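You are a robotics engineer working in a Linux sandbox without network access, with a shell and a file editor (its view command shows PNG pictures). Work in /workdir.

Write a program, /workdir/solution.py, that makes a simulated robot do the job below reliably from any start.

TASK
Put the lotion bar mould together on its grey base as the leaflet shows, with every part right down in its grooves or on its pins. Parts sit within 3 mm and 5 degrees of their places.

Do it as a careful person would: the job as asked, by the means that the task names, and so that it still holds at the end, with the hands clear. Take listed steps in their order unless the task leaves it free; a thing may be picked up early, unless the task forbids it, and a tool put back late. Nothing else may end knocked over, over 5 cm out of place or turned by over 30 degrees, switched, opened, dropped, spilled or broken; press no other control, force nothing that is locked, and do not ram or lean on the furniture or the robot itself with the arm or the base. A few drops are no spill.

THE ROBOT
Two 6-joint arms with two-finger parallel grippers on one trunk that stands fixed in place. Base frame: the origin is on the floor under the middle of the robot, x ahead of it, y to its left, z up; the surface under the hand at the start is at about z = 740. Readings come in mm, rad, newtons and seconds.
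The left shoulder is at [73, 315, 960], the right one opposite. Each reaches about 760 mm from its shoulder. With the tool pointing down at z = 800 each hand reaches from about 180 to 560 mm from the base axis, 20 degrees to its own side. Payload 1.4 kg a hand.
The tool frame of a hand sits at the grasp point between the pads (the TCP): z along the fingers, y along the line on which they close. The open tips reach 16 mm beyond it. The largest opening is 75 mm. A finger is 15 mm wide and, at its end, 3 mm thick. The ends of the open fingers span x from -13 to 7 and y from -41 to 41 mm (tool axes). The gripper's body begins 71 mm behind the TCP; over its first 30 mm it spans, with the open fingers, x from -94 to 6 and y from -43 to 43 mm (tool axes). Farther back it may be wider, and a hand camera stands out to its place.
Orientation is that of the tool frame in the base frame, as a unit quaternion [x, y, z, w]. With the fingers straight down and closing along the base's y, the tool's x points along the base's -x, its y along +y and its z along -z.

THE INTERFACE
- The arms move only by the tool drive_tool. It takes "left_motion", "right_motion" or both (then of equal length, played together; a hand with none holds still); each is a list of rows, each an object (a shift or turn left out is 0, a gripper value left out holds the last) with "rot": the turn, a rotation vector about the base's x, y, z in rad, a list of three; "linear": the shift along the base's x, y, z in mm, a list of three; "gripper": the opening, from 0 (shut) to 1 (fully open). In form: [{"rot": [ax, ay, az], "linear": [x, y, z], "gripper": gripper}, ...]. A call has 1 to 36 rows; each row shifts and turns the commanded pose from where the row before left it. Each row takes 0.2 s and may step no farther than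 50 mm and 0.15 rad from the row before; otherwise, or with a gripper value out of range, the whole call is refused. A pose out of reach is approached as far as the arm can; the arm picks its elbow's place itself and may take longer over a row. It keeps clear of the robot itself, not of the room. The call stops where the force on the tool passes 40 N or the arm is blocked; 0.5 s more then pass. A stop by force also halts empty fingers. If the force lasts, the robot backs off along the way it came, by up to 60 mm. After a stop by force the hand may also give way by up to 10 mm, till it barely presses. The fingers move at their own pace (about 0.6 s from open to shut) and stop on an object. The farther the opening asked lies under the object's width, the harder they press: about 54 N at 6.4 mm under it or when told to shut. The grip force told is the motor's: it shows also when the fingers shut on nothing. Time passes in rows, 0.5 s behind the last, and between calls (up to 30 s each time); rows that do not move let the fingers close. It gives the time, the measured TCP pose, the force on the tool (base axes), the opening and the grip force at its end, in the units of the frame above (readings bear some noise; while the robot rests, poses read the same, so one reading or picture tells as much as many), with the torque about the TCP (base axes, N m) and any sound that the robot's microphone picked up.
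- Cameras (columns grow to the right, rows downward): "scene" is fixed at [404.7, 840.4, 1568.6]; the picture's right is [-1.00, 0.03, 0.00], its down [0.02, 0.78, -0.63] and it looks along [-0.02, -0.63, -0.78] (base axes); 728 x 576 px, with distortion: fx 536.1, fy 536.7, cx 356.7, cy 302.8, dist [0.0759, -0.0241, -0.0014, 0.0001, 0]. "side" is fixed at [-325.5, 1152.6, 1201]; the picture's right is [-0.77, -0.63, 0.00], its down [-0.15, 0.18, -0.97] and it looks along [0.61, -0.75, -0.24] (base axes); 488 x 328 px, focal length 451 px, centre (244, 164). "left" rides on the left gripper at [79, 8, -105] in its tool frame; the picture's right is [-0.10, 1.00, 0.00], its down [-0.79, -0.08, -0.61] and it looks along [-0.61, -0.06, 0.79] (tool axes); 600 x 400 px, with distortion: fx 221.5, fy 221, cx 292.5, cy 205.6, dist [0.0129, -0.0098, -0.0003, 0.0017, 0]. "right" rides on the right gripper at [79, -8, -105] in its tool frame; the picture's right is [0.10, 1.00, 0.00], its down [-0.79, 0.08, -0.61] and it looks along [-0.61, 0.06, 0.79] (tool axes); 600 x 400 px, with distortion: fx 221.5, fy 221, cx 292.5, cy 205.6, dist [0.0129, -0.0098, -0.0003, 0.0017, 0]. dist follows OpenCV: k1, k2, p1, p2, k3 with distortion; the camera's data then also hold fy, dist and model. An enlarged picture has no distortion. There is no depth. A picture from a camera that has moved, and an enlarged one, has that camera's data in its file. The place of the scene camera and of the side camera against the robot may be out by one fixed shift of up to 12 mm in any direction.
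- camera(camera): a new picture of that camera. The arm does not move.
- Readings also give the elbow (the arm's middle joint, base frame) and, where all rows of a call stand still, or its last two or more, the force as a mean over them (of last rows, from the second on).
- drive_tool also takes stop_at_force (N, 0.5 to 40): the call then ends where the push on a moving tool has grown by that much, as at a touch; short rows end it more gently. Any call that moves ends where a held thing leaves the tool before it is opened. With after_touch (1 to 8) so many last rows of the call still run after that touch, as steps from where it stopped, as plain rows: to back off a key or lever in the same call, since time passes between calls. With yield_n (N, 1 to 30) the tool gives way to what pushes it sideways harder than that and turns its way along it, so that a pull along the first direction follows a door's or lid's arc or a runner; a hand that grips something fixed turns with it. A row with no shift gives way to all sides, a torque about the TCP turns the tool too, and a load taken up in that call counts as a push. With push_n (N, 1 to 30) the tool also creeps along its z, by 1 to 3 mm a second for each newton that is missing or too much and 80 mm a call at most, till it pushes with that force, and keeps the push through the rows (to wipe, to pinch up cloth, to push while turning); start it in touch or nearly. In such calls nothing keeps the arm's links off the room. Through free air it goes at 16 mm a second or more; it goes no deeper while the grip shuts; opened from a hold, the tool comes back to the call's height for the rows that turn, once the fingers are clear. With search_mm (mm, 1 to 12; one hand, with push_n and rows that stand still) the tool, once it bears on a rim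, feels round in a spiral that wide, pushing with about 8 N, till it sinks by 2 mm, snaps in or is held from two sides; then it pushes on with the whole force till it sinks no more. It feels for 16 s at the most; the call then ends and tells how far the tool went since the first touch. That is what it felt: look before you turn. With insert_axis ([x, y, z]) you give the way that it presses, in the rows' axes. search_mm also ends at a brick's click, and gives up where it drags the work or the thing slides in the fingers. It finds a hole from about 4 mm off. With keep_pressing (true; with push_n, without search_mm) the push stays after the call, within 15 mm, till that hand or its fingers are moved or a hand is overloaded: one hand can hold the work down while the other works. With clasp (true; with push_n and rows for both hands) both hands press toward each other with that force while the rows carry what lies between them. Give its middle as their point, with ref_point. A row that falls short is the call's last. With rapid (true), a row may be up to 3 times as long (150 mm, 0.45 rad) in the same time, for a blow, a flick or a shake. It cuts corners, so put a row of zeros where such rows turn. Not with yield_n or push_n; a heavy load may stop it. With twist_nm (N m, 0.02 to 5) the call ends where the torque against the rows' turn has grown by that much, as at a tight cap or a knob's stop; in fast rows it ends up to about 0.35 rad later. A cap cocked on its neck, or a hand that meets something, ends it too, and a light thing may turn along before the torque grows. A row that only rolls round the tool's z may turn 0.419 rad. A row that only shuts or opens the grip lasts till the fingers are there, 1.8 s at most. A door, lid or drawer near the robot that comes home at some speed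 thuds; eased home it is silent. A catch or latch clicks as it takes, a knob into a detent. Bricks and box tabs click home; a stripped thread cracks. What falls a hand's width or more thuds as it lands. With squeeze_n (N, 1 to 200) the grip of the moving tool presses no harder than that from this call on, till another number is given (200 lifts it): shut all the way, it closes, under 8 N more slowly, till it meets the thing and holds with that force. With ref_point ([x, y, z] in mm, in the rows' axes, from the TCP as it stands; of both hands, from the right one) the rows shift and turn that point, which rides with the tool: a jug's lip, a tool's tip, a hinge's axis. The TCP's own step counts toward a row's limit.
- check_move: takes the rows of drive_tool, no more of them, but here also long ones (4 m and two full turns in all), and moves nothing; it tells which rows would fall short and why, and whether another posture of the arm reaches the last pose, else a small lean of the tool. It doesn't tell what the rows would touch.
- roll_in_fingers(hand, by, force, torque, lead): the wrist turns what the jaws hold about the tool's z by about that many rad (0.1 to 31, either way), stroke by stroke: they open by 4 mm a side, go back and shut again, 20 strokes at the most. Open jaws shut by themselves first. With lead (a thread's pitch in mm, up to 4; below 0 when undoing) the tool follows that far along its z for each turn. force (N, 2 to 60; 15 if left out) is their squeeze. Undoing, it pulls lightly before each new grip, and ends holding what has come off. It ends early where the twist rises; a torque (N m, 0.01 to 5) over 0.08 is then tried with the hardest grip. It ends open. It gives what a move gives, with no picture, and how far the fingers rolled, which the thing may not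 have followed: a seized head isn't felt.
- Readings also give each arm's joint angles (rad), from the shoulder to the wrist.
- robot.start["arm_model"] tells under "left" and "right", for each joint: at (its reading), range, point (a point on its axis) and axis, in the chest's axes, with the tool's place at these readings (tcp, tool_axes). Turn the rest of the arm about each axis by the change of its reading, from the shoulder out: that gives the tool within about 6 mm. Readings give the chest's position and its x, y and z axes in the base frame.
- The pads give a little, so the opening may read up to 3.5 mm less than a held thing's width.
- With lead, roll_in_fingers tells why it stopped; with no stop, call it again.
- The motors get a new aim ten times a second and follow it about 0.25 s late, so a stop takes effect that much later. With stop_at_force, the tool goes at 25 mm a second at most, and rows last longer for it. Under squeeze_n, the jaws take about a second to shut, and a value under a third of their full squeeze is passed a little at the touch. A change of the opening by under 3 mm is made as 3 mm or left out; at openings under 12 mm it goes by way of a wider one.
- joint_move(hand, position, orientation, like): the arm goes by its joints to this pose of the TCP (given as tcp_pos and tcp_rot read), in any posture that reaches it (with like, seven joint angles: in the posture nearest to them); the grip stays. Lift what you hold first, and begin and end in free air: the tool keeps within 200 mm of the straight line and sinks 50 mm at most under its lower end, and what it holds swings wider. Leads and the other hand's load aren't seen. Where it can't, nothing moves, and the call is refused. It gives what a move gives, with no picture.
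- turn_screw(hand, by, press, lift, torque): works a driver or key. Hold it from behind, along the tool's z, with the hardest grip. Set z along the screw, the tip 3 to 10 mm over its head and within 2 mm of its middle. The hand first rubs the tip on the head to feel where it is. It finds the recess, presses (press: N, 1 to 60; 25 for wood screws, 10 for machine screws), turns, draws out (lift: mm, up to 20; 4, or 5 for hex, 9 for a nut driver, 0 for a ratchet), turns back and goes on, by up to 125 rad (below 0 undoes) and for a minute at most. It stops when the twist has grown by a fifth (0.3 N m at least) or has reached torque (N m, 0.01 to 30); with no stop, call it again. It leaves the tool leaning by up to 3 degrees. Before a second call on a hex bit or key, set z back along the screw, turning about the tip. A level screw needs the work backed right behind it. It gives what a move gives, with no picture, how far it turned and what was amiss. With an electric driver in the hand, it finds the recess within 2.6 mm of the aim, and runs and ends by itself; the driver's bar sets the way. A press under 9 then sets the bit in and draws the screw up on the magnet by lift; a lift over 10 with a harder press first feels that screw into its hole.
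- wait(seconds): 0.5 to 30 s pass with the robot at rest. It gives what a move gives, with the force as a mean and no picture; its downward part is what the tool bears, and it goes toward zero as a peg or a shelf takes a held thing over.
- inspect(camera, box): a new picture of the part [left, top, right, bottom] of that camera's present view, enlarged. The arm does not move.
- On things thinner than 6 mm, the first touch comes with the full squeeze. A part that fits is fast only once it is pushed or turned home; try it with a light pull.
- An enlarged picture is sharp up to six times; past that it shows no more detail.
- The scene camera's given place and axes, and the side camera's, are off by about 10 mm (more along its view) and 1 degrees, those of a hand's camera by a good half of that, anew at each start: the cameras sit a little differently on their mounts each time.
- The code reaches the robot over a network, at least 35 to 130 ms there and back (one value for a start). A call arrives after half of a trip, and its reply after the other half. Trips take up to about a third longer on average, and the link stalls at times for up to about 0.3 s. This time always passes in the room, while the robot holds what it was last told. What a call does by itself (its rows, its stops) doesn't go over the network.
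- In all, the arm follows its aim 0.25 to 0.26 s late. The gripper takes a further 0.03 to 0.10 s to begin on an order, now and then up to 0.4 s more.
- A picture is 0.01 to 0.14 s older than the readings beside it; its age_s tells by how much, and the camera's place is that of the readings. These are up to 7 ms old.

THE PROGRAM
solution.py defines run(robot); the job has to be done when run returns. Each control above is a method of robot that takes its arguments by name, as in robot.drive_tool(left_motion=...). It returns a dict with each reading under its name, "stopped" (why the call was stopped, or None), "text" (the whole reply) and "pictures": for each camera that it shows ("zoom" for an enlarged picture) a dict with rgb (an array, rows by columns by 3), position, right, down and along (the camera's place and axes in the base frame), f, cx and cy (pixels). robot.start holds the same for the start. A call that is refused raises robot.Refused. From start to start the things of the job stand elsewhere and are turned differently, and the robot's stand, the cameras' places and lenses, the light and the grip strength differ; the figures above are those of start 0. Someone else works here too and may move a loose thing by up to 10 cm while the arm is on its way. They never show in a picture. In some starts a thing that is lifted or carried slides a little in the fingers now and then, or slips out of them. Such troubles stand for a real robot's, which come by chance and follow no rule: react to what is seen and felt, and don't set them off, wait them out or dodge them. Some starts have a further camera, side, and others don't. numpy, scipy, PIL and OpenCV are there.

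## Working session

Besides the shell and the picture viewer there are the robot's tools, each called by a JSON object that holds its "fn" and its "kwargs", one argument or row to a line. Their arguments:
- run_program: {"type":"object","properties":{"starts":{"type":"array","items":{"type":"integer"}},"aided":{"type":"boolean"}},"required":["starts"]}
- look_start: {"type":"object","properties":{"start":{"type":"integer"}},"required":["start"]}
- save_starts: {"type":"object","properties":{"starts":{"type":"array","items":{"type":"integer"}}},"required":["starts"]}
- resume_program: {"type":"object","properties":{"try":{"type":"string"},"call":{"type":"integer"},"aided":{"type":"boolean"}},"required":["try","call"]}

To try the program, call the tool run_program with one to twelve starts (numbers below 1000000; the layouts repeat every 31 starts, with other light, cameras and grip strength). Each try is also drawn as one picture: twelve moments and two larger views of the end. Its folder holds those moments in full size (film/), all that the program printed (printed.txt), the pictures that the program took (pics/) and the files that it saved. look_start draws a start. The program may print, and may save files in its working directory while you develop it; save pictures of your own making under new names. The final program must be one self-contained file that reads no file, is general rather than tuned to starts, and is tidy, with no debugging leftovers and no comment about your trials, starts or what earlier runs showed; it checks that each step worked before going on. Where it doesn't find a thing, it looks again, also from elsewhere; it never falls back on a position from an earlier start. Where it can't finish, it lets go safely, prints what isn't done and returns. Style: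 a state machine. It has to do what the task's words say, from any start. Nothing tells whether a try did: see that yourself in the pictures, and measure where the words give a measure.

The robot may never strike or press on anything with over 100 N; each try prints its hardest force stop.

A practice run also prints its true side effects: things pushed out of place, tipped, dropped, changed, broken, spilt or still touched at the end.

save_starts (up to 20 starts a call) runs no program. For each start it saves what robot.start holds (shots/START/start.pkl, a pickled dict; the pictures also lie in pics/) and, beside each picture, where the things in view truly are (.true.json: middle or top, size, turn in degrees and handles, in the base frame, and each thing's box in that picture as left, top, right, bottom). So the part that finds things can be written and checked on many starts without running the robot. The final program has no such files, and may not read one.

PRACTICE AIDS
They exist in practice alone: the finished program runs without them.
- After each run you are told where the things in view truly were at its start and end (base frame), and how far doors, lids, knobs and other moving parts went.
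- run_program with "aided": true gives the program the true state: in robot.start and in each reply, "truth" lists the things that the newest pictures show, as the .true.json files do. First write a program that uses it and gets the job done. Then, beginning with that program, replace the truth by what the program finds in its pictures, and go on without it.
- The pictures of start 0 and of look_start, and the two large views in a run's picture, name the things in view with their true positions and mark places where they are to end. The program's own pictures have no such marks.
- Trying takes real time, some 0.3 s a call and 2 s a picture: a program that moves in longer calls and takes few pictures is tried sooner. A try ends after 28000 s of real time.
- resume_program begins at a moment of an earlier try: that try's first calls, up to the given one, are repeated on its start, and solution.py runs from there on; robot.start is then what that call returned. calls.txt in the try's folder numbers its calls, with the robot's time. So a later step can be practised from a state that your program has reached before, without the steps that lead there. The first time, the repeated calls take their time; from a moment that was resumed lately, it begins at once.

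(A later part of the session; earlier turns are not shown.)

```bash
cd /workdir; cat src/e_arm.py; cat src/i_machine.py
```

```text
# ------------------------------------------------------------------ cameras and arms

def camera_pose(picture):
    return pose(picture["position"], turn_of(np.c_[picture["right"], picture["down"], picture["along"]]))


class Camera(Frame):
    """A camera on an arm or, without one, fixed in the room."""

    def __init__(self, belief, robot, name, arm=None):
        picture = robot.start["pictures"][name]
        self.mount = camera_pose(picture) if arm is None else inverse(arm.reading) @ camera_pose(picture)
        super().__init__(belief, arm, self.mount, spread(13, 1.0) if arm is None else spread(6, 0.35))
        self.robot, self.name = robot, name
        self.lens = picture["f"], np.array([picture["cx"], picture["cy"]])
        self.frame_size = np.array(picture["rgb"].shape[1::-1])

    def picture(self, region=None):
        region = [0, 0, *self.frame_size] if region is None else region
        picture = self.robot.inspect(camera=self.name, box=[float(v) for v in region])["pictures"]["zoom"]
        if self.parent:
            self.parent.reading = camera_pose(picture) @ inverse(self.mount)
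        return View(picture)

    def region_around(self, points):
        """The part of the camera's frame that shows these points of the world."""
        pixels = to_pixels(apply(inverse(self.pose()), points), *self.lens)
        low, high = np.clip([pixels.min(0) - 15, pixels.max(0) + 15], 0, self.frame_size)
        half = self.frame_size / 2 * np.clip(((high - low) / self.frame_size).max(), 0.3, 0.6)
        middle = np.clip((low + high) / 2, half, self.frame_size - half)
        return np.r_[middle - half, middle + half]


def eased(count):
    share = np.arange(1, count + 1) / count
    return share ** 2 * (3 - 2 * share)


def line(start, goal, pace):
    """Poses along a straight way, on average pace mm apart; a degree counts as 4 mm."""
    length = max(np.linalg.norm(goal[:3, 3] - start[:3, 3]), 4 * angle_of(inverse(start) @ goal) / DEG)
    return [blend(start, goal, share) for share in eased(int(length / pace) + 2)]


class Arm(Frame):
    """One arm. Its pose is the tool's true one: the reading, corrected by the errors of the joints.

    Of the twelve errors (local), six last and six change with every move. The joints stick,
    so each is aimed past its goal by its dead band, and by what it has lately fallen short.
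    """

    LASTING, PASSING = np.full(6, 1.3 * DEG), np.array([0.13, 0.12, 0.12, 0.12, 0.12, 0.1]) * DEG
    DEAD_BAND = np.array([0.13, 0.37, 0.12, 0.19, 0.19, 0.13]) * DEG

    def __init__(self, belief, robot, name):
        super().__init__(belief, None, np.zeros(12), np.r_[self.LASTING, self.PASSING])
        start = robot.start
        self.robot, self.name = robot, name
        self.side = 1 if name == "left" else -1
        chest = pose(start["chest position"], turn_of(np.array(start["chest axes"]).T))
        self.kinematics = Kinematics(start["arm_model"][name], chest)
        self.joints, self.reading = self.kinematics.home, self.kinematics.tool
        self.aimed, self.goal, self.shortfall = self.reading, self.joints, np.zeros(6)
        self.width = self.opening = start[name + "_width"]
        self.camera = Camera(belief, robot, name, self)
        self.aside = shift(270, 470 * self.side, TABLE_HEIGHT + 215) @ turned(y=180)
        self.held, self.grasp = None, None

    def true_joints(self):
        return self.joints + self.local[:6] + self.local[6:]

    def pose(self):
        return self.kinematics.forward(self.true_joints())[0] @ inverse(
            self.kinematics.forward(self.joints)[0]) @ self.reading

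    def jacobian(self):
        result = np.zeros((6, len(self.belief.covariance)))
        result[:, self.columns] = np.tile(self.kinematics.forward(self.true_joints())[1], 2)
        return result

    def correct(self, step):
        self.local = self.local + step

    def links(self, joints):
        """The arm behind the gripper's underside, as rods: both ends and a radius."""
        tool = self.kinematics.forward(joints)[0]
        points = [*self.kinematics.skeleton(joints), apply(tool, (-45, 0, -100))]
        return [(a, b, 45) for a, b in zip(points, points[1:])] + [(points[-1], apply(tool, self.camera.mount[:3, 3]), 25)]

    def pieces(self, camera):
        """Convex pieces, as corner points in the world, that cover what a camera may see of the arm."""
        tool, cube = self.pose(), np.array(list(itertools.product((-1, 1), repeat=3)))
        rods = [] if camera is self.camera else self.links(self.true_joints())
        return ([apply(tool, piece) for piece in gripper_pieces(self.width)]
                + [np.r_[a + radius * cube, b + radius * cube] for a, b, radius in rods])

    def gap_to(self, other, joints, other_joints):
        """The room between the links of both arms in these postures."""
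        (points, radii), (other_points, other_radii) = (
            (np.concatenate([np.linspace(a, b, 8) for a, b, _ in rods]), np.repeat([rod[2] for rod in rods], 8))
            for rods in (self.links(joints), other.links(other_joints)))
        return (np.linalg.norm(points[:, None] - other_points, axis=2) - radii[:, None] - other_radii).min()

    def solve(self, tool):
        joints = self.kinematics.solve(tool)
        if self.kinematics.margin(joints) < -4:
            raise Trouble(f"the {self.name} hand cannot reach there")
        return joints

    def rows_along(self, path, opening=None):
        """Rows that take the true joint angles through those of the path, one row for each."""
        here = self.kinematics.solve(self.pose())
        here = self.true_joints() if here is None else here
        low, high = self.kinematics.limits.T + np.array([[0.01], [-0.01]])
        low[2] = self.kinematics.straight + 0.15
        rows, before, lead = [], here, np.zeros(6)
        for joints in path:
            if abs(joints - before).max() > 1e-9:
                lead = self.DEAD_BAND * np.clip((joints - before) / (0.06 * DEG), -1, 1)
            self.goal = self.joints + joints - here
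            aim = self.kinematics.forward(np.clip(self.goal + self.shortfall + lead, low, high))[0]
            step, turn = aim[:3, 3] - self.aimed[:3, 3], turn_of(aim @ inverse(self.aimed))
            pieces = int(max(np.linalg.norm(step) / 49, np.linalg.norm(turn) / 0.148)) + 1
            rows += [{"linear": list(step / pieces), "rot": list(turn / pieces)}] * pieces
            self.aimed, before = aim, joints
        if opening is not None:
            self.opening = opening
            rows[0] = {**rows[0], "gripper": opening / FULL_OPENING}
        return rows

    def straight_path(self, goals, pace):
        stops = [self.pose()] + list(goals)
        return [self.solve(tool) for start, goal in zip(stops, stops[1:]) for tool in line(start, goal, pace)]

    def raised(self, tool, floor):
        """The pose, lifted as far as it takes to have the fingertips and their load above a floor."""
        points = [(0, y, FINGERTIP) for y in (-40, 40)]
        if self.held:
            points = np.r_[points, apply(self.held.local, self.held.shape.corners)]
        return shift(z=max(0.0, floor - apply(tool, points)[:, 2].min())) @ tool

    def high_path(self, goal, floor):
        """A way that rises to the floor, keeps above it, and ends at the goal or straight over it."""
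        up, over = self.raised(self.pose(), floor), self.raised(goal, floor)
        first, last = self.solve(up), self.solve(over)
        count = max(np.linalg.norm(over[:3, 3] - up[:3, 3]) / 28, abs(last - first).max() / 0.085)
        path = self.straight_path([up], 14) if up[2, 3] > self.pose()[2, 3] + 3 else []
        for share in eased(int(count) + 3):
            joints = first + share * (last - first)
            higher = self.kinematics.solve(self.raised(self.kinematics.forward(joints)[0], floor))
            path.append(joints if higher is None else higher)
        return path

    def glide(self, *goals, pace=5.0, free=True):
        drive({self: self.rows_along(self.straight_path(goals, pace))}, free)

    def grip(self, opening, **options):
        """Move the fingers alone."""
        self.opening = opening
        reply = self.robot.drive_tool(**{self.name + "_motion": [{"gripper": opening / FULL_OPENING}]}, **options)
        self.note(reply)

    def feels(self, width):
        """Whether the fingers have stopped on something of this width."""
        return max(0.45 * width, width - 4.5) < self.width < width + 2

    def note(self, reply):
        """Take in the readings after a move."""
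        joints = np.array(reply[self.name + "_joint angles"])[Kinematics.JOINTS]
        travel = abs(joints - self.joints).max()
        self.joints, self.width = joints, reply[self.name + "_width"]
        *vector, scalar = reply[self.name + "_tcp_rot"]
        sine = np.linalg.norm(vector)
        self.reading = pose(reply[self.name + "_tcp_pos"], np.array(vector) / sine * 2 * np.arctan2(sine, scalar))
        self.belief.loosen(self.columns[:6], np.full(6, 0.15 * DEG * travel))
        self.local = np.r_[self.local[:6] + 0.3 * self.local[6:], np.zeros(6)]
        self.belief.reset(self.columns[6:], self.PASSING)
        return travel


def drive(rows_by_arm, free=True):
    """Play rows on one arm or both. Only a move through free air tells what the joints fall short by."""
    robot = next(iter(rows_by_arm)).robot
    length = max(map(len, rows_by_arm.values()))
    for first in range(0, length, 36):
        reply = robot.drive_tool(**{arm.name + "_motion": (rows + [{"linear": [0, 0, 0]}] * length)[:length][first:first + 36]
                                    for arm, rows in rows_by_arm.items()})
        fell_short = "out of reach" in reply["text"]
        if reply["stopped"] or fell_short:
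            break
    travels = {arm: arm.note(reply) for arm in rows_by_arm}
    if reply["stopped"] or fell_short and any(abs(arm.goal - arm.joints).max() > 3 * DEG for arm in rows_by_arm):
        for arm in rows_by_arm:
            arm.aimed = arm.reading
        raise Trouble(f"the move was stopped: {reply['stopped'] or 'an arm cannot get there'}")
    for arm, travel in travels.items() if free else ():
        arm.shortfall += np.clip(0.25 + travel, 0, 0.75) * (arm.goal - arm.joints)


# ------------------------------------------------------------------ the job

class Assembly:
    """The state machine. Each state is a method that returns the name of the next one."""

    SETBACKS_PER_PART = 14
    WAY_OUT = {"give_up": "let_go", "let_go": "finish", "finish": "report"}

    def __init__(self, robot):
        belief = Belief()
        self.robot = robot
        self.arms = [Arm(belief, robot, name) for name in ("left", "right")]
        self.overseer = Camera(belief, robot, "scene")
        self.scene = Scene(belief, self.arms)
        self.mover = Mover(self.scene)
        self.finder, self.errand, self.move = None, None, None
        self.setbacks = self.most_seated = self.pushes = self.vain_searches = 0
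        self.kit_found = self.hands_know_kit = False
        self.state, self.failed_state = "calibrate", None

    def step(self):
        try:
            self.state = getattr(self, self.state)()
        except (Trouble, self.robot.Refused, np.linalg.LinAlgError) as trouble:
            print(f"Trouble in state {self.state}: {trouble}")
            self.setbacks, self.failed_state = self.setbacks + 1, self.state
            if self.state in self.WAY_OUT:
                self.state = self.WAY_OUT[self.state]
            else:
                self.state = "give_up" if self.state == "recover" and self.exhausted() else "recover"

    def exhausted(self):
        return self.setbacks > self.SETBACKS_PER_PART

    # -------------------------------------------------------------- how the job stands

    def seated(self, shape=None):
        return [part for part in self.scene.parts if shape in (None, part.shape) and part.seat is not None]

    def lost(self):
        return [part for part in self.scene.parts if part.lost]

    def holder(self):
        return next((arm for arm in self.arms if arm.held), None)

    def open_seats(self):
        """The shape and the free seats of the first step that is not complete."""
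        for shape, seats in STEPS:
            free = [seat for seat in seats
                    if not any(np.allclose(seat[:3, 3], part.seat[:3, 3], atol=1) for part in self.seated(shape))]
            if free:
                return shape, free
        return None, []

    def take_stock(self):
        """Count those parts as seated, and only those, that are seen right down in a seat."""
        base = self.scene.base
        for part in self.scene.parts:
            if part.lost or part.parent in self.arms:
                part.seat = None
            elif part.seat is None:
                for seat, relabel in itertools.product(dict(STEPS)[part.shape], part.shape.symmetries):
                    place, corners = inverse(base.pose() @ seat) @ part.pose() @ relabel, part.shape.corners
                    if (abs(apply(place, corners) - corners) < (5, 5, 2.8)).all():
                        part.rebase(base, relabel)
                        part.seat = seat
        if len(self.seated()) > self.most_seated:
            self.most_seated, self.setbacks = len(self.seated()), 0
        if self.errand and self.errand.part.seat is not None:
            self.errand = None

    def workplace(self):
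        """Where on the board both hands reach all of the base."""
        return shift(-np.clip(self.scene.board.pose()[0, 3] - 390, 0, 125))

    def wind_up(self):
        """The state that comes after the last part."""
        return "push_back" if self.scene.base.local[0, 3] < -20 and self.pushes < 3 else "finish"

    # -------------------------------------------------------------- finding things

    def calibrate(self):
        for arm in self.arms:
            self.scene.calibrate(arm)
        return "find_kit"

    def find_kit(self):
        """Look for the base with the fixed camera, and failing that with the hands' cameras."""
        scene = self.scene
        self.mover.park()
        for camera in [self.overseer] + [arm.camera for arm in self.arms if not arm.held]:
            if camera.parent:
                self.mover.travel({camera.parent: self.mover.viewpoint(camera.parent, (0, 0))})
            scene.photograph(camera)
            for moved in [scene.base, scene.board] if self.kit_found else [scene.board]:
                before = scene.belief.save()
                moved.loosen((100, 100, 0), (0, 0, 20))
                if scene.locate_base(140 if self.kit_found else 280, 32):
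                    self.kit_found = True
                    return "survey"
                scene.belief.restore(before)
        raise Trouble("the kit is not in sight")

    def survey(self):
        """Check on all parts with the fixed camera. Its pictures also serve in the search for missing ones."""
        scene = self.scene
        self.mover.park()
        self.finder = Finder(scene)
        for spot in SURVEY_SPOTS:
            scene.look(self.overseer, scene.area(spot, 170, 130))
            self.finder.keep_view()
            for part in scene.bodies()[2:]:
                if part.parent not in self.arms and part.in_view() and abs(scene.on_board(part.pose())[1, 3] - spot[1]) < 130:
                    least = 0.75 if part.shape is WALL and part.seat is None else 0.25
                    part.lost = part.match < least and not scene.locked_in(part)
        scene.in_doubt = False
        for part in self.lost() if not self.hands_know_kit else []:
            upright = [attitude for attitude in attitudes_of(part.shape) if stands(part.shape, attitude)]
            guess = self.finder.best_guess(part, part.local[:2, 3], 330, upright)
            if guess.match > 0.55:
                self.finder.adopt(part, guess)
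        return "choose" if self.hands_know_kit else "meet"

    def meet(self):
        """Show the base to both hand cameras, which tells the errors of the arms."""
        scene = self.scene
        self.mover.travel({arm: self.mover.viewpoint(arm, (0, 80 * arm.side)) for arm in self.arms})
        for arm in self.arms:
            scene.photograph(arm.camera)
            if not scene.locate_base(80, 8):
                raise Trouble(f"the {arm.name} hand's camera does not see the base")
        self.hands_know_kit = True
        return "choose"

    def search(self):
        """Look for a lost part from nearby, starting where it was last known. A find must hold from two sides."""
        part = self.lost()[-1 - self.vain_searches % len(self.lost())]
        last = self.scene.on_board(part.pose())
        spots = sorted(grid((-90, 90), range(-480, 521, 200)), key=lambda spot: np.linalg.norm(spot - last[:2, 3]))
        for spot in [last[:2, 3]] + spots:
            aim = spot
            for count, aside in enumerate((-40, 40, 0)):
                if self.mover.peer(aim, aside):
                    self.finder.keep_view()
                guess = self.finder.best_guess(part, spot, 170, attitudes_of(part.shape))
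                if count and guess.parallax > 25 and guess.match > (0.45 if same_place(part.shape, guess.place, last) else 0.6):
                    self.finder.adopt(part, guess)
                    return "choose"
                if guess.match > 0.5:
                    aim = apply(guess.place, part.shape.middle)[:2]
                elif count:
                    break
        self.setbacks, self.vain_searches = self.setbacks + 4, self.vain_searches + 1
        raise Trouble(f"a {part.shape.name} is missing")

    # -------------------------------------------------------------- part after part

    def choose(self):
        """Decide what comes next. Of a step's seats the hardest is served first, while there is a choice of parts."""
        self.take_stock()
        shape, seats = self.open_seats()
        if self.exhausted():
            return "give_up"
        if self.holder():
            return "route"
        if self.scene.in_doubt:
            return "survey"
        if self.lost():
            return "search"
        if shape is None:
            return self.wind_up()
        if not self.seated() and self.scene.base.local[0, 3] > self.workplace()[0, 3] + 20:
            return "draw"
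        parts, prefer = [part for part in self.scene.parts if part.shape is shape and part.seat is None], max
        if self.errand and self.errand.part in parts:
            parts, prefer = [self.errand.part], min
            if stands(shape, parts[0].pose()):
                seats = [self.errand.seat]
        for thorough in (False, True):
            picks = [Planner(self.scene, seat, thorough).pick(parts) for seat in seats]
            picks = [pick for pick in picks if pick.cost < np.inf]
            if picks:
                self.errand = prefer(picks, key=lambda pick: pick.cost)
                return "pick"
        raise Trouble(f"no hand can bring a {shape.name} to its place")

    def draw(self):
        before = self.scene.base.local[0, 3]
        draw_base(self.mover, self.workplace())
        if self.scene.base.local[0, 3] > before - 10:
            raise Trouble("the base does not come along")
        return "choose"

    def pick(self):
        self.setbacks += 1
        take(self.mover, self.errand)
        return "route"

    def route(self):
        """Decide where the held part goes, from how it has come to lie in the fingers."""
        arm = self.holder()
        hold = arm, arm.held, inverse(arm.held.local), arm.grasp.width
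        self.move = Move(np.inf)
        for thorough in (False, True):
            planner = Planner(self.scene, self.errand.seat, thorough)
            if self.move.cost == np.inf and not arm.held.refuted():
                self.move = planner.onward(*hold)
        if self.move.cost == np.inf:
            self.move = planner.anywhere(*hold)
        if self.move.cost == np.inf:
            raise Trouble(f"there is no place for the {arm.held.shape.name}")
        return self.move.state

    def fit(self):
        arm = self.holder()
        arm.held.rebase(arm, self.move.relabel)
        fitter = PostFitter if arm.held.shape is POST else SpanFitter
        fitter(self.mover, arm, self.move.goal).fit()
        return "release"

    def set_down(self):
        set_down(self.mover, self.holder(), self.move.goal)
        return "release"

    def hand_over(self):
        hand_over(self.mover, self.holder(), self.move.goal, self.move.grasp)
        return "route"

    def release(self):
        arm = self.holder()
        part, fitted = arm.held, self.move.state == "fit"
        height = (inverse(self.scene.base.pose() @ self.move.goal) @ part.pose())[2, 3]
        leave(self.mover, arm, np.clip(height, 0, 9) if fitted else 1.5)
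        self.take_stock()
        return "examine" if fitted and part.seat is None else "choose"

    def examine(self):
        """A part that was fitted but does not seem right down is looked at from two other sides."""
        part = self.errand.part
        for aside in (-40, 40):
            part.loosen((0.5, 0.5, 1.5), (0.5, 0.8, 0.5))
            self.mover.peer(self.scene.on_board(part.pose())[:2, 3], aside)
        part.lost = part.refuted()
        return "choose"

    def push_back(self):
        self.pushes += 1
        return_base(self.mover)
        return "survey"

    # -------------------------------------------------------------- troubles, and the end

    def recover(self):
        """Feel whether a part is still held, free both hands, and look the whole kit over again."""
        scene = self.scene
        for arm in self.arms:
            if arm.held:
                arm.grip(0)
                if not arm.feels(arm.grasp.width):
                    arm.held.rebase(scene.board)
                    arm.held.lost, arm.held = True, None
            elif arm.opening == 0 and arm.width > 1.5:
                arm.grip(min(arm.width + 10, FULL_OPENING))
            if tip_of(arm.pose())[2] < self.mover.floor() - 30:
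                arm.glide(drawn_back(arm.pose(), 25), free=False)
        scene.jostle()
        if self.exhausted():
            return "give_up"
        return "find_kit" if self.failed_state in ("calibrate", "find_kit", "survey", "meet") else "survey"

    def give_up(self):
        """Bring whatever is still held to a rest."""
        arm = self.holder()
        if arm:
            move = Planner(self.scene, None, True).anywhere(arm, arm.held, inverse(arm.held.local), arm.grasp.width)
            if move.cost < np.inf:
                set_down(self.mover, arm, move.goal)
        return "let_go"

    def let_go(self):
        arm = self.holder()
        if arm:
            arm.held = None
            arm.grip(arm.grasp.width + 10)
            arm.glide(drawn_back(arm.pose(), arm.grasp.depth + 12))
        return self.wind_up()

    def finish(self):
        self.mover.park()
        return "report"

    def report(self):
        for shape, seats in STEPS:
            if len(self.seated(shape)) < len(seats):
                print(f"Not done: {len(seats) - len(self.seated(shape))} of {len(seats)} {shape.name}s are not in place.")
        if len(self.seated()) == len(self.scene.parts):
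            print("The mould is put together.")
        return None


def run(robot):
    assembly = Assembly(robot)
    while assembly.state:
        assembly.step()
```

```bash
cd /workdir; cat src/f_scene.py
```

```text
# ------------------------------------------------------------------ searching a picture for a shape

class EdgeField:
    """The directions of those edges in a view that known things do not explain, blurred more and less."""

    def __init__(self, view, known=None, scale=1.1):
        self.view = view
        across, down = (cv2.Sobel(view.image, cv2.CV_32F, *order) / 8 for order in ((1, 0), (0, 1)))
        cosine, sine = (across ** 2 - down ** 2).sum(2), 2 * (across * down).sum(2)
        power = np.hypot(cosine, sine)
        edges = cv2.Canny(view.image.astype(np.uint8), 10, 20, L2gradient=True) * (view.covered == 0)
        for pixel, normal in zip(known.pixels, known.normals) if known else ():
            along = 4 * normal[::-1] * (1, -1)
            cv2.line(edges, (pixel - along).round().astype(int), (pixel + along).round().astype(int), 0, 3)
        grain = cv2.medianBlur((60 * np.sqrt(power).clip(0, 4)).astype(np.uint8), 13) / 60
        clearness = np.clip(np.sqrt(power) / (1.5 + 2.5 * grain) - 0.6, 0, 1)
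        doubled = np.dstack([cosine, sine]) * ((edges > 0) * clearness / (power + 1e-3))[..., None]
        self.levels = []
        for blur in (max(2.0, 2.3 * scale), max(1.0, 0.8 * scale)):
            level = cv2.GaussianBlur(doubled, (0, 0), blur) * 2.4 * blur
            self.levels.append((level / np.maximum(1, np.linalg.norm(level, axis=2))[..., None]).astype(np.float32))

    def agreement(self, points, tangents, level):
        """From -1 to 1, how well the field runs along tangents at points; both are arrays (pose, axis, point)."""
        (x, y, z), (tx, ty, tz) = points.transpose(1, 0, 2), tangents.transpose(1, 0, 2)
        x, y = x / np.maximum(z, 1), y / np.maximum(z, 1)
        columns, rows = (v * np.float32(self.view.focal) + np.float32(c) for v, c in zip((x, y), self.view.centre))
        found = cv2.remap(self.levels[level], columns, rows, cv2.INTER_NEAREST)
        u, v = tx - x * tz, ty - y * tz
        return (found[..., 0] * (v * v - u * u) - found[..., 1] * 2 * u * v) / (u * u + v * v + 0.05)


class Template:
    """Tells how well some edge fields show a shape at many poses, given in the views' frame of reference."""

    MARKS = 110

    def __init__(self, shape, fields):
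        self.shape, self.fields = shape, fields
        spans = shape.edges[:, 1] - shape.edges[:, 0]
        weights = np.linalg.norm(spans, axis=1) ** 0.75
        marks = (np.arange(self.MARKS) + 0.5) * weights.sum() / self.MARKS
        edge = np.searchsorted(np.cumsum(weights), marks)
        self.tangents = spans[edge] / np.linalg.norm(spans[edge], axis=1)[:, None]
        self.points = shape.edges[edge, 1] - spans[edge] * ((np.cumsum(weights)[edge] - marks) / weights[edge])[:, None]
        self.on_faces = np.c_[self.points < shape.low + 1, self.points > shape.high - 1].T.astype(np.float32)

    def merit(self, turns, origins, level=0):
        """turns holds one rotation matrix for each origin, or a single one for all."""
        total = np.zeros(len(origins))
        for field in self.fields:
            seen, spots = field.view.to_camera[:3, :3] @ turns, apply(field.view.to_camera, origins)
            near = (abs(field.view.project(spots) - field.view.size / 2) < 0.6 * field.view.size).all(1)
            if near.any():
                seen, spots = seen[near if len(seen) > 1 else [0]].astype(np.float32), spots[near, :, None].astype(np.float32)
                eyes = -(seen * spots).sum(1)
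                facing = np.c_[eyes < self.shape.low, eyes > self.shape.high].astype(np.float32) @ self.on_faces > 0
                points, tangents = (seen @ v.T.astype(np.float32) for v in (self.points, self.tangents))
                agreement = field.agreement(spots + points, tangents, level)
                total[near] += (agreement * facing).sum(1) / np.sqrt(facing.sum(1) + 1)
        return total

    def best_of(self, found, count, apart):
        """The best few distinct poses among pairs of merit and pose."""
        places = []
        for _, place in sorted(found, key=lambda entry: -entry[0]):
            if len(places) < count and all(gap_between(place, other, self.shape.corners) > apart for other in places):
                places.append(place)
        return places

    def scan(self, attitudes, spots, rest_height, count):
        """The best poses among all attitudes at all spots (x, y)."""
        found = []
        for attitude in attitudes:
            origins = np.c_[spots, rest_height(attitude)] + attitude[:3, 3]
            merit = self.merit(attitude[None, :3, :3], origins)
            found += [(merit[k], shift(*origins[k] - attitude[:3, 3]) @ attitude) for k in np.argsort(-merit)[:8]]
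        return self.best_of(found, count, 16)

    def refine(self, place, penalty, rng):
        """Improve a pose by random draws that close in on the best ones. Returns merit and pose."""
        middle, axis = apply(place, self.shape.middle), place[:3, :3] @ self.shape.axis
        covariance = np.diag(spread((3, 3, 5), 0.3 * 1000 / np.linalg.norm(self.shape.high - self.shape.low) + 1.5) ** 2)
        covariance[:3, :3] += 4 ** 2 * np.outer(axis, axis)
        covariance[3:, 3:] += (10 * DEG) ** 2 * np.outer(axis, axis)
        mean = np.zeros(6)
        for level in (0, 0, 0, 1, 1, 1, 1, 1):
            draws = np.r_[[mean], rng.multivariate_normal(mean, covariance, 300)]
            turns = Rotation.from_rotvec(draws[:, 3:]).as_matrix() @ place[:3, :3]
            origins = middle + draws[:, :3] - turns @ self.shape.middle
            merit = self.merit(turns, origins, level) - penalty(turns, origins)
            order = np.argsort(-merit)
            mean, covariance = draws[order[:3]].mean(0), 0.7 * np.cov(draws[order[:24]].T) + 0.3 * covariance
        return merit[order[0]], pose(origins[order[0]], turn_of(turns[order[0]]))


def attitudes_of(shape):
    """Ways in which a part may have come to rest, each with its middle over the origin."""
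    if shape is POST:
        turns = [turned(z=heading) @ turned(y=pitch) for pitch, step, end in ((0, 15, 90), (90, 10, 180), (40, 20, 360))
                 for heading in range(0, end, step)]
    else:
        rolls = range(0, 180, 30 if shape in (TEAL, PINK) else 45)
        turns = [turned(z=heading) @ turned(roll) for roll in rolls for heading in range(0, 180, 5)]
    return [turn @ shift(*-shape.middle) for turn in turns]


def lookalikes(shape):
    """Moves that keep a part's rough outline but not its details."""
    if shape is POST:
        return [shift(z=POST_TOP) @ turned(180)]
    return [shape.upside_down] if shape in (TEAL, PINK) else []


def on_details(shape, points):
    """Which edge points lie on those details: a post's pin, a divider's slots."""
    if shape is POST:
        return points[:, 2] > POST_TOP + 1
    return (abs(abs(points[:, 0]) - GROOVE_AT) < 3) & (shape in (TEAL, PINK))


def same_place(shape, first, second):
    return min(gap_between(first @ relabel, second, shape.corners) for relabel in shape.symmetries) < 7


def grid(xs, ys):
    return np.stack(np.meshgrid(xs, ys), -1).reshape(-1, 2).astype(float)


# ------------------------------------------------------------------ the scene

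def distances_to(shape, place, points):
    """The distances from some points to a solid; those over 15 mm are rough."""
    local = apply(inverse(place), points)
    distances = np.linalg.norm(np.maximum(np.maximum(shape.low - local, local - shape.high), 0), axis=1)
    near = distances < 15
    outside = np.maximum(np.maximum(shape.boxes[:, 0] - local[near, None], local[near, None] - shape.boxes[:, 1]), 0)
    distances[near] = np.minimum(15, np.linalg.norm(outside, axis=2).min(1))
    return distances


def sway(shape):
    """By how many degrees a part turns about its axes in its seat."""
    return np.array((0.7, 0.7, 1.2) if shape is POST else (0.7, 0.05, 0.2))


class Scene:
    """The board, the base and the fourteen parts, as the hand cameras have seen them."""

    LEAFLET = Shape("leaflet", [], [box((200 + 0.25 * z, 450), (-230, 200), (z - 20, z + 30)) for z in range(0, 300, 50)])

    def __init__(self, belief, arms):
        self.belief, self.arms = belief, arms
        self.board = Body(belief, BOARD, None, shift(500, 0, TABLE_HEIGHT + BOARD_HEIGHT),
                          spread((300, 300, 4), (0.1, 0.1, 30)))
        self.base = Body(belief, BASE, self.board, np.eye(4), spread((1, 1, 0.05), (0.02, 0.02, 0.5)))
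        self.parts = [Body(belief, shape, self.board, place, spread((0.7, 0.7, 0.2), (0.3, 0.1, 0.5)))
                      for shape, place in STOWED]
        self.camera, self.views, self.latest = None, [], None
        self.in_doubt = False

    def bodies(self):
        return [self.base, self.board] + [part for part in self.parts if not part.lost]

    def other(self, arm):
        return self.arms[arm is self.arms[0]]

    def on_board(self, place):
        return inverse(self.board.pose()) @ place

    def photograph(self, camera, focus=None):
        """Take a whole picture, and an enlarged one around the focus if there is one."""
        self.camera, self.views = camera, [camera.picture()]
        if focus is not None:
            self.views.append(camera.picture(camera.region_around(focus)))
        pieces = [(arm, apply(inverse(camera.pose()), piece)) for arm in self.arms for piece in arm.pieces(camera)]
        for view in self.views:
            view.cover([piece for arm, piece in pieces if arm is camera.parent or piece[:, 2].min() > 20])

    def mould(self):
        return [self.base] + [part for part in self.parts if part.seat is not None and not part.lost]

    def locked_in(self, part):
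        """Whether a seated part has one of a later step against it, and so cannot have left."""
        order = list(dict(STEPS))
        return part.seat is not None and any(
            distances_to(part.shape, part.seat, apply(other.seat, np.r_[other.shape.corners, other.shape.core])).min() < 7
            for other in self.mould()[1:] if order.index(other.shape) > order.index(part.shape))

    def fit(self):
        """Fit the scene to the latest pictures; tells whether they bear it out."""
        bodies = self.bodies()
        loose = [body for body in bodies if body.parent is not None and (body.deviations() > spread(1.5, 1.5)).any()]
        anchors = [body for body in bodies if body not in loose and body.parent not in loose + self.arms]
        self.latest = Fit(self.belief, self.camera, self.views, bodies, [part for part in self.parts if part.lost])
        self.latest.run(anchors)
        shown, match = agreement(self.mould())
        return (shown < 120 or match > 0.22) and any(
            shown > 30 and match > least for (shown, match), least in ((agreement(anchors), 0.42), (agreement(bodies), 0.55)))

    def unsettle(self, amount):
        """Allow that a hand's camera looks another way than was believed, or that things have moved."""
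        if self.camera.parent:
            self.belief.loosen(self.camera.parent.columns[6:], np.full(6, amount * DEG))
        else:
            self.board.loosen((5 * amount, 5 * amount, 0), (0, 0, 0.6 * amount))
        if amount > 0.5:
            self.base.loosen((4 * amount, 4 * amount, 0), (0, 0, 1.5 * amount))

    def look(self, camera, focus=None):
        """Take pictures and update all that they show."""
        self.photograph(camera, focus)
        for body in [self.base] + self.parts:
            body.loosen((0.05, 0.05, 0.01), (0.01, 0.01, 0.03))
        held = camera.parent and camera.parent.held
        if held:
            held.loosen((0.06, 0.03, 0.06), (0.05, 0.1, 0.05))
        before = self.belief.save()
        for amount in (0, 0.5, 1.0, 2.0):
            self.unsettle(amount)
            start = self.belief.save()
            if self.fit():
                break
            self.belief.restore(before)
        else:
            raise Trouble("the pictures do not match the kit")
        self.recapture(start)
        if held:
            self.follow(held)
        self.in_doubt |= any(part.in_full_view() and part.match < 0.2 for part in self.bodies()[2:])

    def recapture(self, start):
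        """Fit anew from a start, with more freedom for the parts that match badly; keep that if it is clearly better."""
        strays = [part for part in self.bodies()[2:] if part.parent not in self.arms and part.match < 0.5
                  and (part.in_full_view() if part.seat is None else part.in_view())]
        shown, match = agreement(strays)
        best, to_beat = self.belief.save(), max(0.45, match + 0.15)
        for mm in (1.6, 2.0, 3.0) if strays else ():
            self.belief.restore(start)
            self.unsettle(0.1 * mm)
            for part in strays:
                if part.seat is None:
                    part.loosen(mm, mm)
                else:
                    part.rattle(part.seat, (mm, mm, 0.4), 2 * sway(part.shape), memory=0)
            if self.fit() and agreement(strays)[0] > 0.6 * shown and agreement(strays)[1] > to_beat:
                best, to_beat = self.belief.save(), agreement(strays)[1]
            if to_beat > 0.7:
                break
        self.belief.restore(best)

    def follow(self, part):
        """Take it that a held part has swung between the pads, or else slid, if the pictures then fit better."""
        start, place = self.belief.save(), part.local
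        best, to_beat = start, part.match + 0.08
        guesses = [(0.5, 0, 0)] + [(3.3, slide, 0) for slide in (0, 5, 10)]
        guesses += [(3.3, 4, sign * swing) for swing in (9, 19, 31) for sign in (1, -1)]
        for count, (play, slide, swing) in enumerate(guesses if part.in_view() else ()):
            part.local = PAD @ shift(z=slide) @ turned(y=swing) @ inverse(PAD) @ place
            part.loosen((play, 0.2, play), (0.4, 4.5, 0.4), inverse(part.local) @ PAD)
            moved = self.fit() and gap_between(place, part.local, part.shape.corners) > 1.5
            if moved and part.in_view() and part.match > to_beat:
                best, to_beat = self.belief.save(), part.match + 0.04
            self.belief.restore(start)
            if to_beat > (0.64 if count else 0.9):
                break
        self.belief.restore(best)

    def jostle(self):
        """Allow for the play of the mould when something has touched it."""
        self.base.loosen((0.25, 0.25, 0.02), (0.02, 0.02, 0.1))
        for part in self.parts:
            if part.seat is not None:
                part.rattle(part.seat, (0.5, 0.5, 0.08), sway(part.shape))

    def calibrate(self, arm):
        """Find how the camera sits on the hand from its picture of the open fingers."""
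        fingers = Body(self.belief, finger_outline(arm.width), arm, np.eye(4), spread(0.05, 0.03))
        view, before = arm.camera.picture(np.tile(arm.camera.frame_size, 2) * (0.2, 0.3, 0.8, 0.9)), self.belief.save()
        Fit(self.belief, arm.camera, [view], [fingers]).run([fingers])
        if fingers.match < 0.75:
            self.belief.restore(before)
        return fingers.match >= 0.75

    def placed(self, view, reference):
        """A copy of one of the latest views that has a body for its frame of reference."""
        view = copy.copy(view)
        view.to_camera = inverse(self.camera.pose()) @ reference.pose()
        return view

    def locate_base(self, reach, turn):
        """Search the latest whole picture for the base, within so many mm and degrees of its believed place."""
        base, before = self.base, self.belief.save()
        template = Template(BASE, [EdgeField(self.placed(self.views[0], base))])
        spots = grid(*[np.arange(-reach, reach + 1, 5)] * 2)
        places = template.scan([turned(z=a) for a in range(-turn, turn + 1, 4)], spots, lambda _: np.zeros(len(spots)), 4)
        for place in places:
            self.belief.observe(base.against(self.camera), np.r_[place[:3, 3], turn_of(place)], spread(8, 3))
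            if self.fit() and agreement(self.mould())[1] > 0.42 and not self.board.refuted():
                return True
            self.belief.restore(before)
        return False

    def clearances(self, points, without=()):
        """The distances from some points to the nearest of the table, the leaflet and the things on the board."""
        board = self.board.pose()
        gaps = [apply(inverse(board), points)[:, 2] + BOARD_HEIGHT, distances_to(self.LEAFLET, board, points)]
        return np.min(gaps + [distances_to(body.shape, body.pose(), points) for body in self.bodies()
                              if body not in without and body.parent not in self.arms], 0)

    def clearance(self, points, without=()):
        return self.clearances(points, without).min()

    def area(self, spot, half_x, half_y):
        """The corners of a patch of the board, up to the height of the parts."""
        return apply(self.board.pose() @ shift(*spot), list(itertools.product((-half_x, half_x), (-half_y, half_y), (0, 50))))


SURVEY_SPOTS = ((0, 220), (0, 420), (0, -280), (-60, 0))

# place: on the board; match: the share of its edges that is seen; parallax: between the views of it, in degrees
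Guess = namedtuple("Guess", "score place match parallax")


class Finder:
    """Searches for lost parts in views that were taken from several sides while nothing moved."""

    def __init__(self, scene):
        self.scene, self.views = scene, []

    def keep_view(self):
        """Keep the latest picture, leaving out the leaflet and whatever lies before the table."""
        view = self.scene.placed(self.scene.views[-1], self.scene.board)
        for corners in (box((215, 330), (-230, 200), (-BOARD_HEIGHT, 150)), box((-400, -195), 700, (-10, -BOARD_HEIGHT))):
            points = apply(view.to_camera, np.concatenate([np.linspace(*edge, 30) for edge in np.array(box_edges(corners))]))
            if (points[:, 2] > 40).any():
                view.covered = view.covered.copy()
                cv2.fillConvexPoly(view.covered, cv2.convexHull(view.project(points[points[:, 2] > 40]).astype(np.int32)), 1)
        self.views.append(view)
        del self.views[len(SURVEY_SPOTS):-3]

    def _height_map(self):
        """The height above the board of whatever is uppermost, as a function of points."""
        scene = self.scene
        corner, heights = np.array([-500, -750]), np.full((750, 500), -BOARD_HEIGHT, np.float32)
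        solids = [apply(scene.on_board(body.pose()), list(itertools.product(*solid.T))) for body in scene.bodies()
                  if body.parent not in scene.arms for solid in body.shape.boxes]
        for solid in sorted(solids, key=lambda points: points[:, 2].max()):
            outline = cv2.convexHull(((solid[:, :2] - corner) / 2).round().astype(np.int32))
            cv2.fillConvexPoly(heights, outline, solid[:, 2].max())

        def height_at(points):
            columns, rows = np.moveaxis(np.clip((points[..., :2] - corner) / 2 + 0.5, 0, (499, 749)).astype(int), -1, 0)
            return heights[rows, columns]
        return height_at

    def _template(self, shape, spot):
        scene, fields = self.scene, []
        shapes, places = zip(*((body.shape, scene.on_board(body.pose())) for body in scene.bodies()))
        for view in self.views:
            scale = view.focal / np.linalg.norm(apply(view.to_camera, (*spot, 0)))
            fields.append(EdgeField(view, Samples(view, shapes, places, len(shapes)), scale))
        return Template(shape, fields)

    def _candidates(self, template, spots, attitudes):
        shape, height_at, rng = template.shape, self._height_map(), np.random.default_rng(0)
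        hull = np.concatenate([np.linspace(*edge, 14) for edge in np.array(box_edges((shape.low, shape.high)))
                               if (edge[1] - edge[0]) @ shape.axis])

        def rest_height(attitude):
            middles = apply(attitude, shape.middle + np.outer((-0.3, 0, 0.3), shape.high * shape.axis))
            return np.median([height_at(spots + middle[:2]) for middle in middles], 0) - apply(attitude, shape.corners)[:, 2].min()

        def unsupported(turns, origins):
            points = origins[:, None] + hull @ turns.transpose(0, 2, 1)
            gaps = points[..., 2] - height_at(points)
            return 0.2 * np.maximum(gaps.min(1) - 1.5, 0) + 0.6 * np.clip(-gaps - 1, 0, 6).mean(1)

        seeds = template.scan(attitudes, spots, rest_height, 30)
        return template.best_of([template.refine(seed, unsupported, rng) for seed in seeds], 8, 4)

    def _has_wrong_colour(self, part):
        """The two kinds of divider differ in little but their colour."""
        colours = [np.zeros((1, 3))]
        for view in self.views:
            points = apply(view.to_camera @ part.local, part.shape.core)
            if view.shows(points).any():
                colours.append(view.colours(view.project(points[view.shows(points)])[None])[0])
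        redness = np.median(np.concatenate(colours) @ (1, -1, 0))
        return (part.shape is TEAL and redness > 20) or (part.shape is PINK and redness < -10)

    def _trial(self, part, place):
        """Fit a part from a first guess, without keeping the result."""
        scene, shape = self.scene, part.shape
        before, others = scene.belief.save(), scene.bodies()
        part.put(scene.board, place, 1.5, 1.5 + 2.5 * shape.axis)
        fit = Fit(scene.belief, scene.board, self.views, [part], others)
        fit.run([])
        details = fit.gather("weights") * on_details(shape, fit.gather("points"))
        score = (part.match - 0.4) * np.sqrt(part.shown) + details @ (fit.borne_out - 0.4) / np.sqrt(details.sum() + 1)
        rays = np.array([inverse(samples.view.to_camera)[:3, 3] - part.local[:3, 3]
                         for samples in fit.samples if samples.weights.sum() > 25]).reshape(-1, 3)
        rays /= np.linalg.norm(rays, axis=1)[:, None]
        guess = Guess(score, part.local, part.match, np.arccos((rays @ rays.T).min(initial=1.0).clip(-1, 1)) / DEG)
        if (scene.clearances(apply(part.pose(), shape.core)) <= 0).mean() > 0.2 or self._has_wrong_colour(part):
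            guess = guess._replace(score=0.0, match=0.0)
        scene.belief.restore(before)
        return guess

    def best_guess(self, part, spot, reach, attitudes):
        """The likeliest place of a part: where it was, in a seat, or in some attitude within reach of a spot."""
        scene, spots = self.scene, grid(np.arange(-200, 215, 4.5), np.arange(-560, 600, 4.5))
        spots = spots[np.linalg.norm(spots - spot, axis=1) < reach]
        expected = [scene.on_board(part.pose())] + [scene.base.local @ seat for seat in dict(STEPS)[part.shape]]
        guesses = [self._trial(part, place) for place in expected]
        guesses = [guess._replace(score=guess.score * (1.5 if same_place(part.shape, guess.place, place) else 1))
                   for guess, place in zip(guesses, expected)]
        guesses += [self._trial(part, place) for place in self._candidates(self._template(part.shape, spot), spots, attitudes)]
        guesses.sort(key=lambda guess: -guess.score)
        guesses += [self._trial(part, guess.place @ move) for guess in guesses[:3] for move in lookalikes(part.shape)]
        return max(guesses, key=lambda guess: guess.score)

    def adopt(self, part, guess):
        part.put(self.scene.board, guess.place, 1.4, 1.4 + 2 * part.shape.axis)
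        part.lost, part.seat = False, None
```

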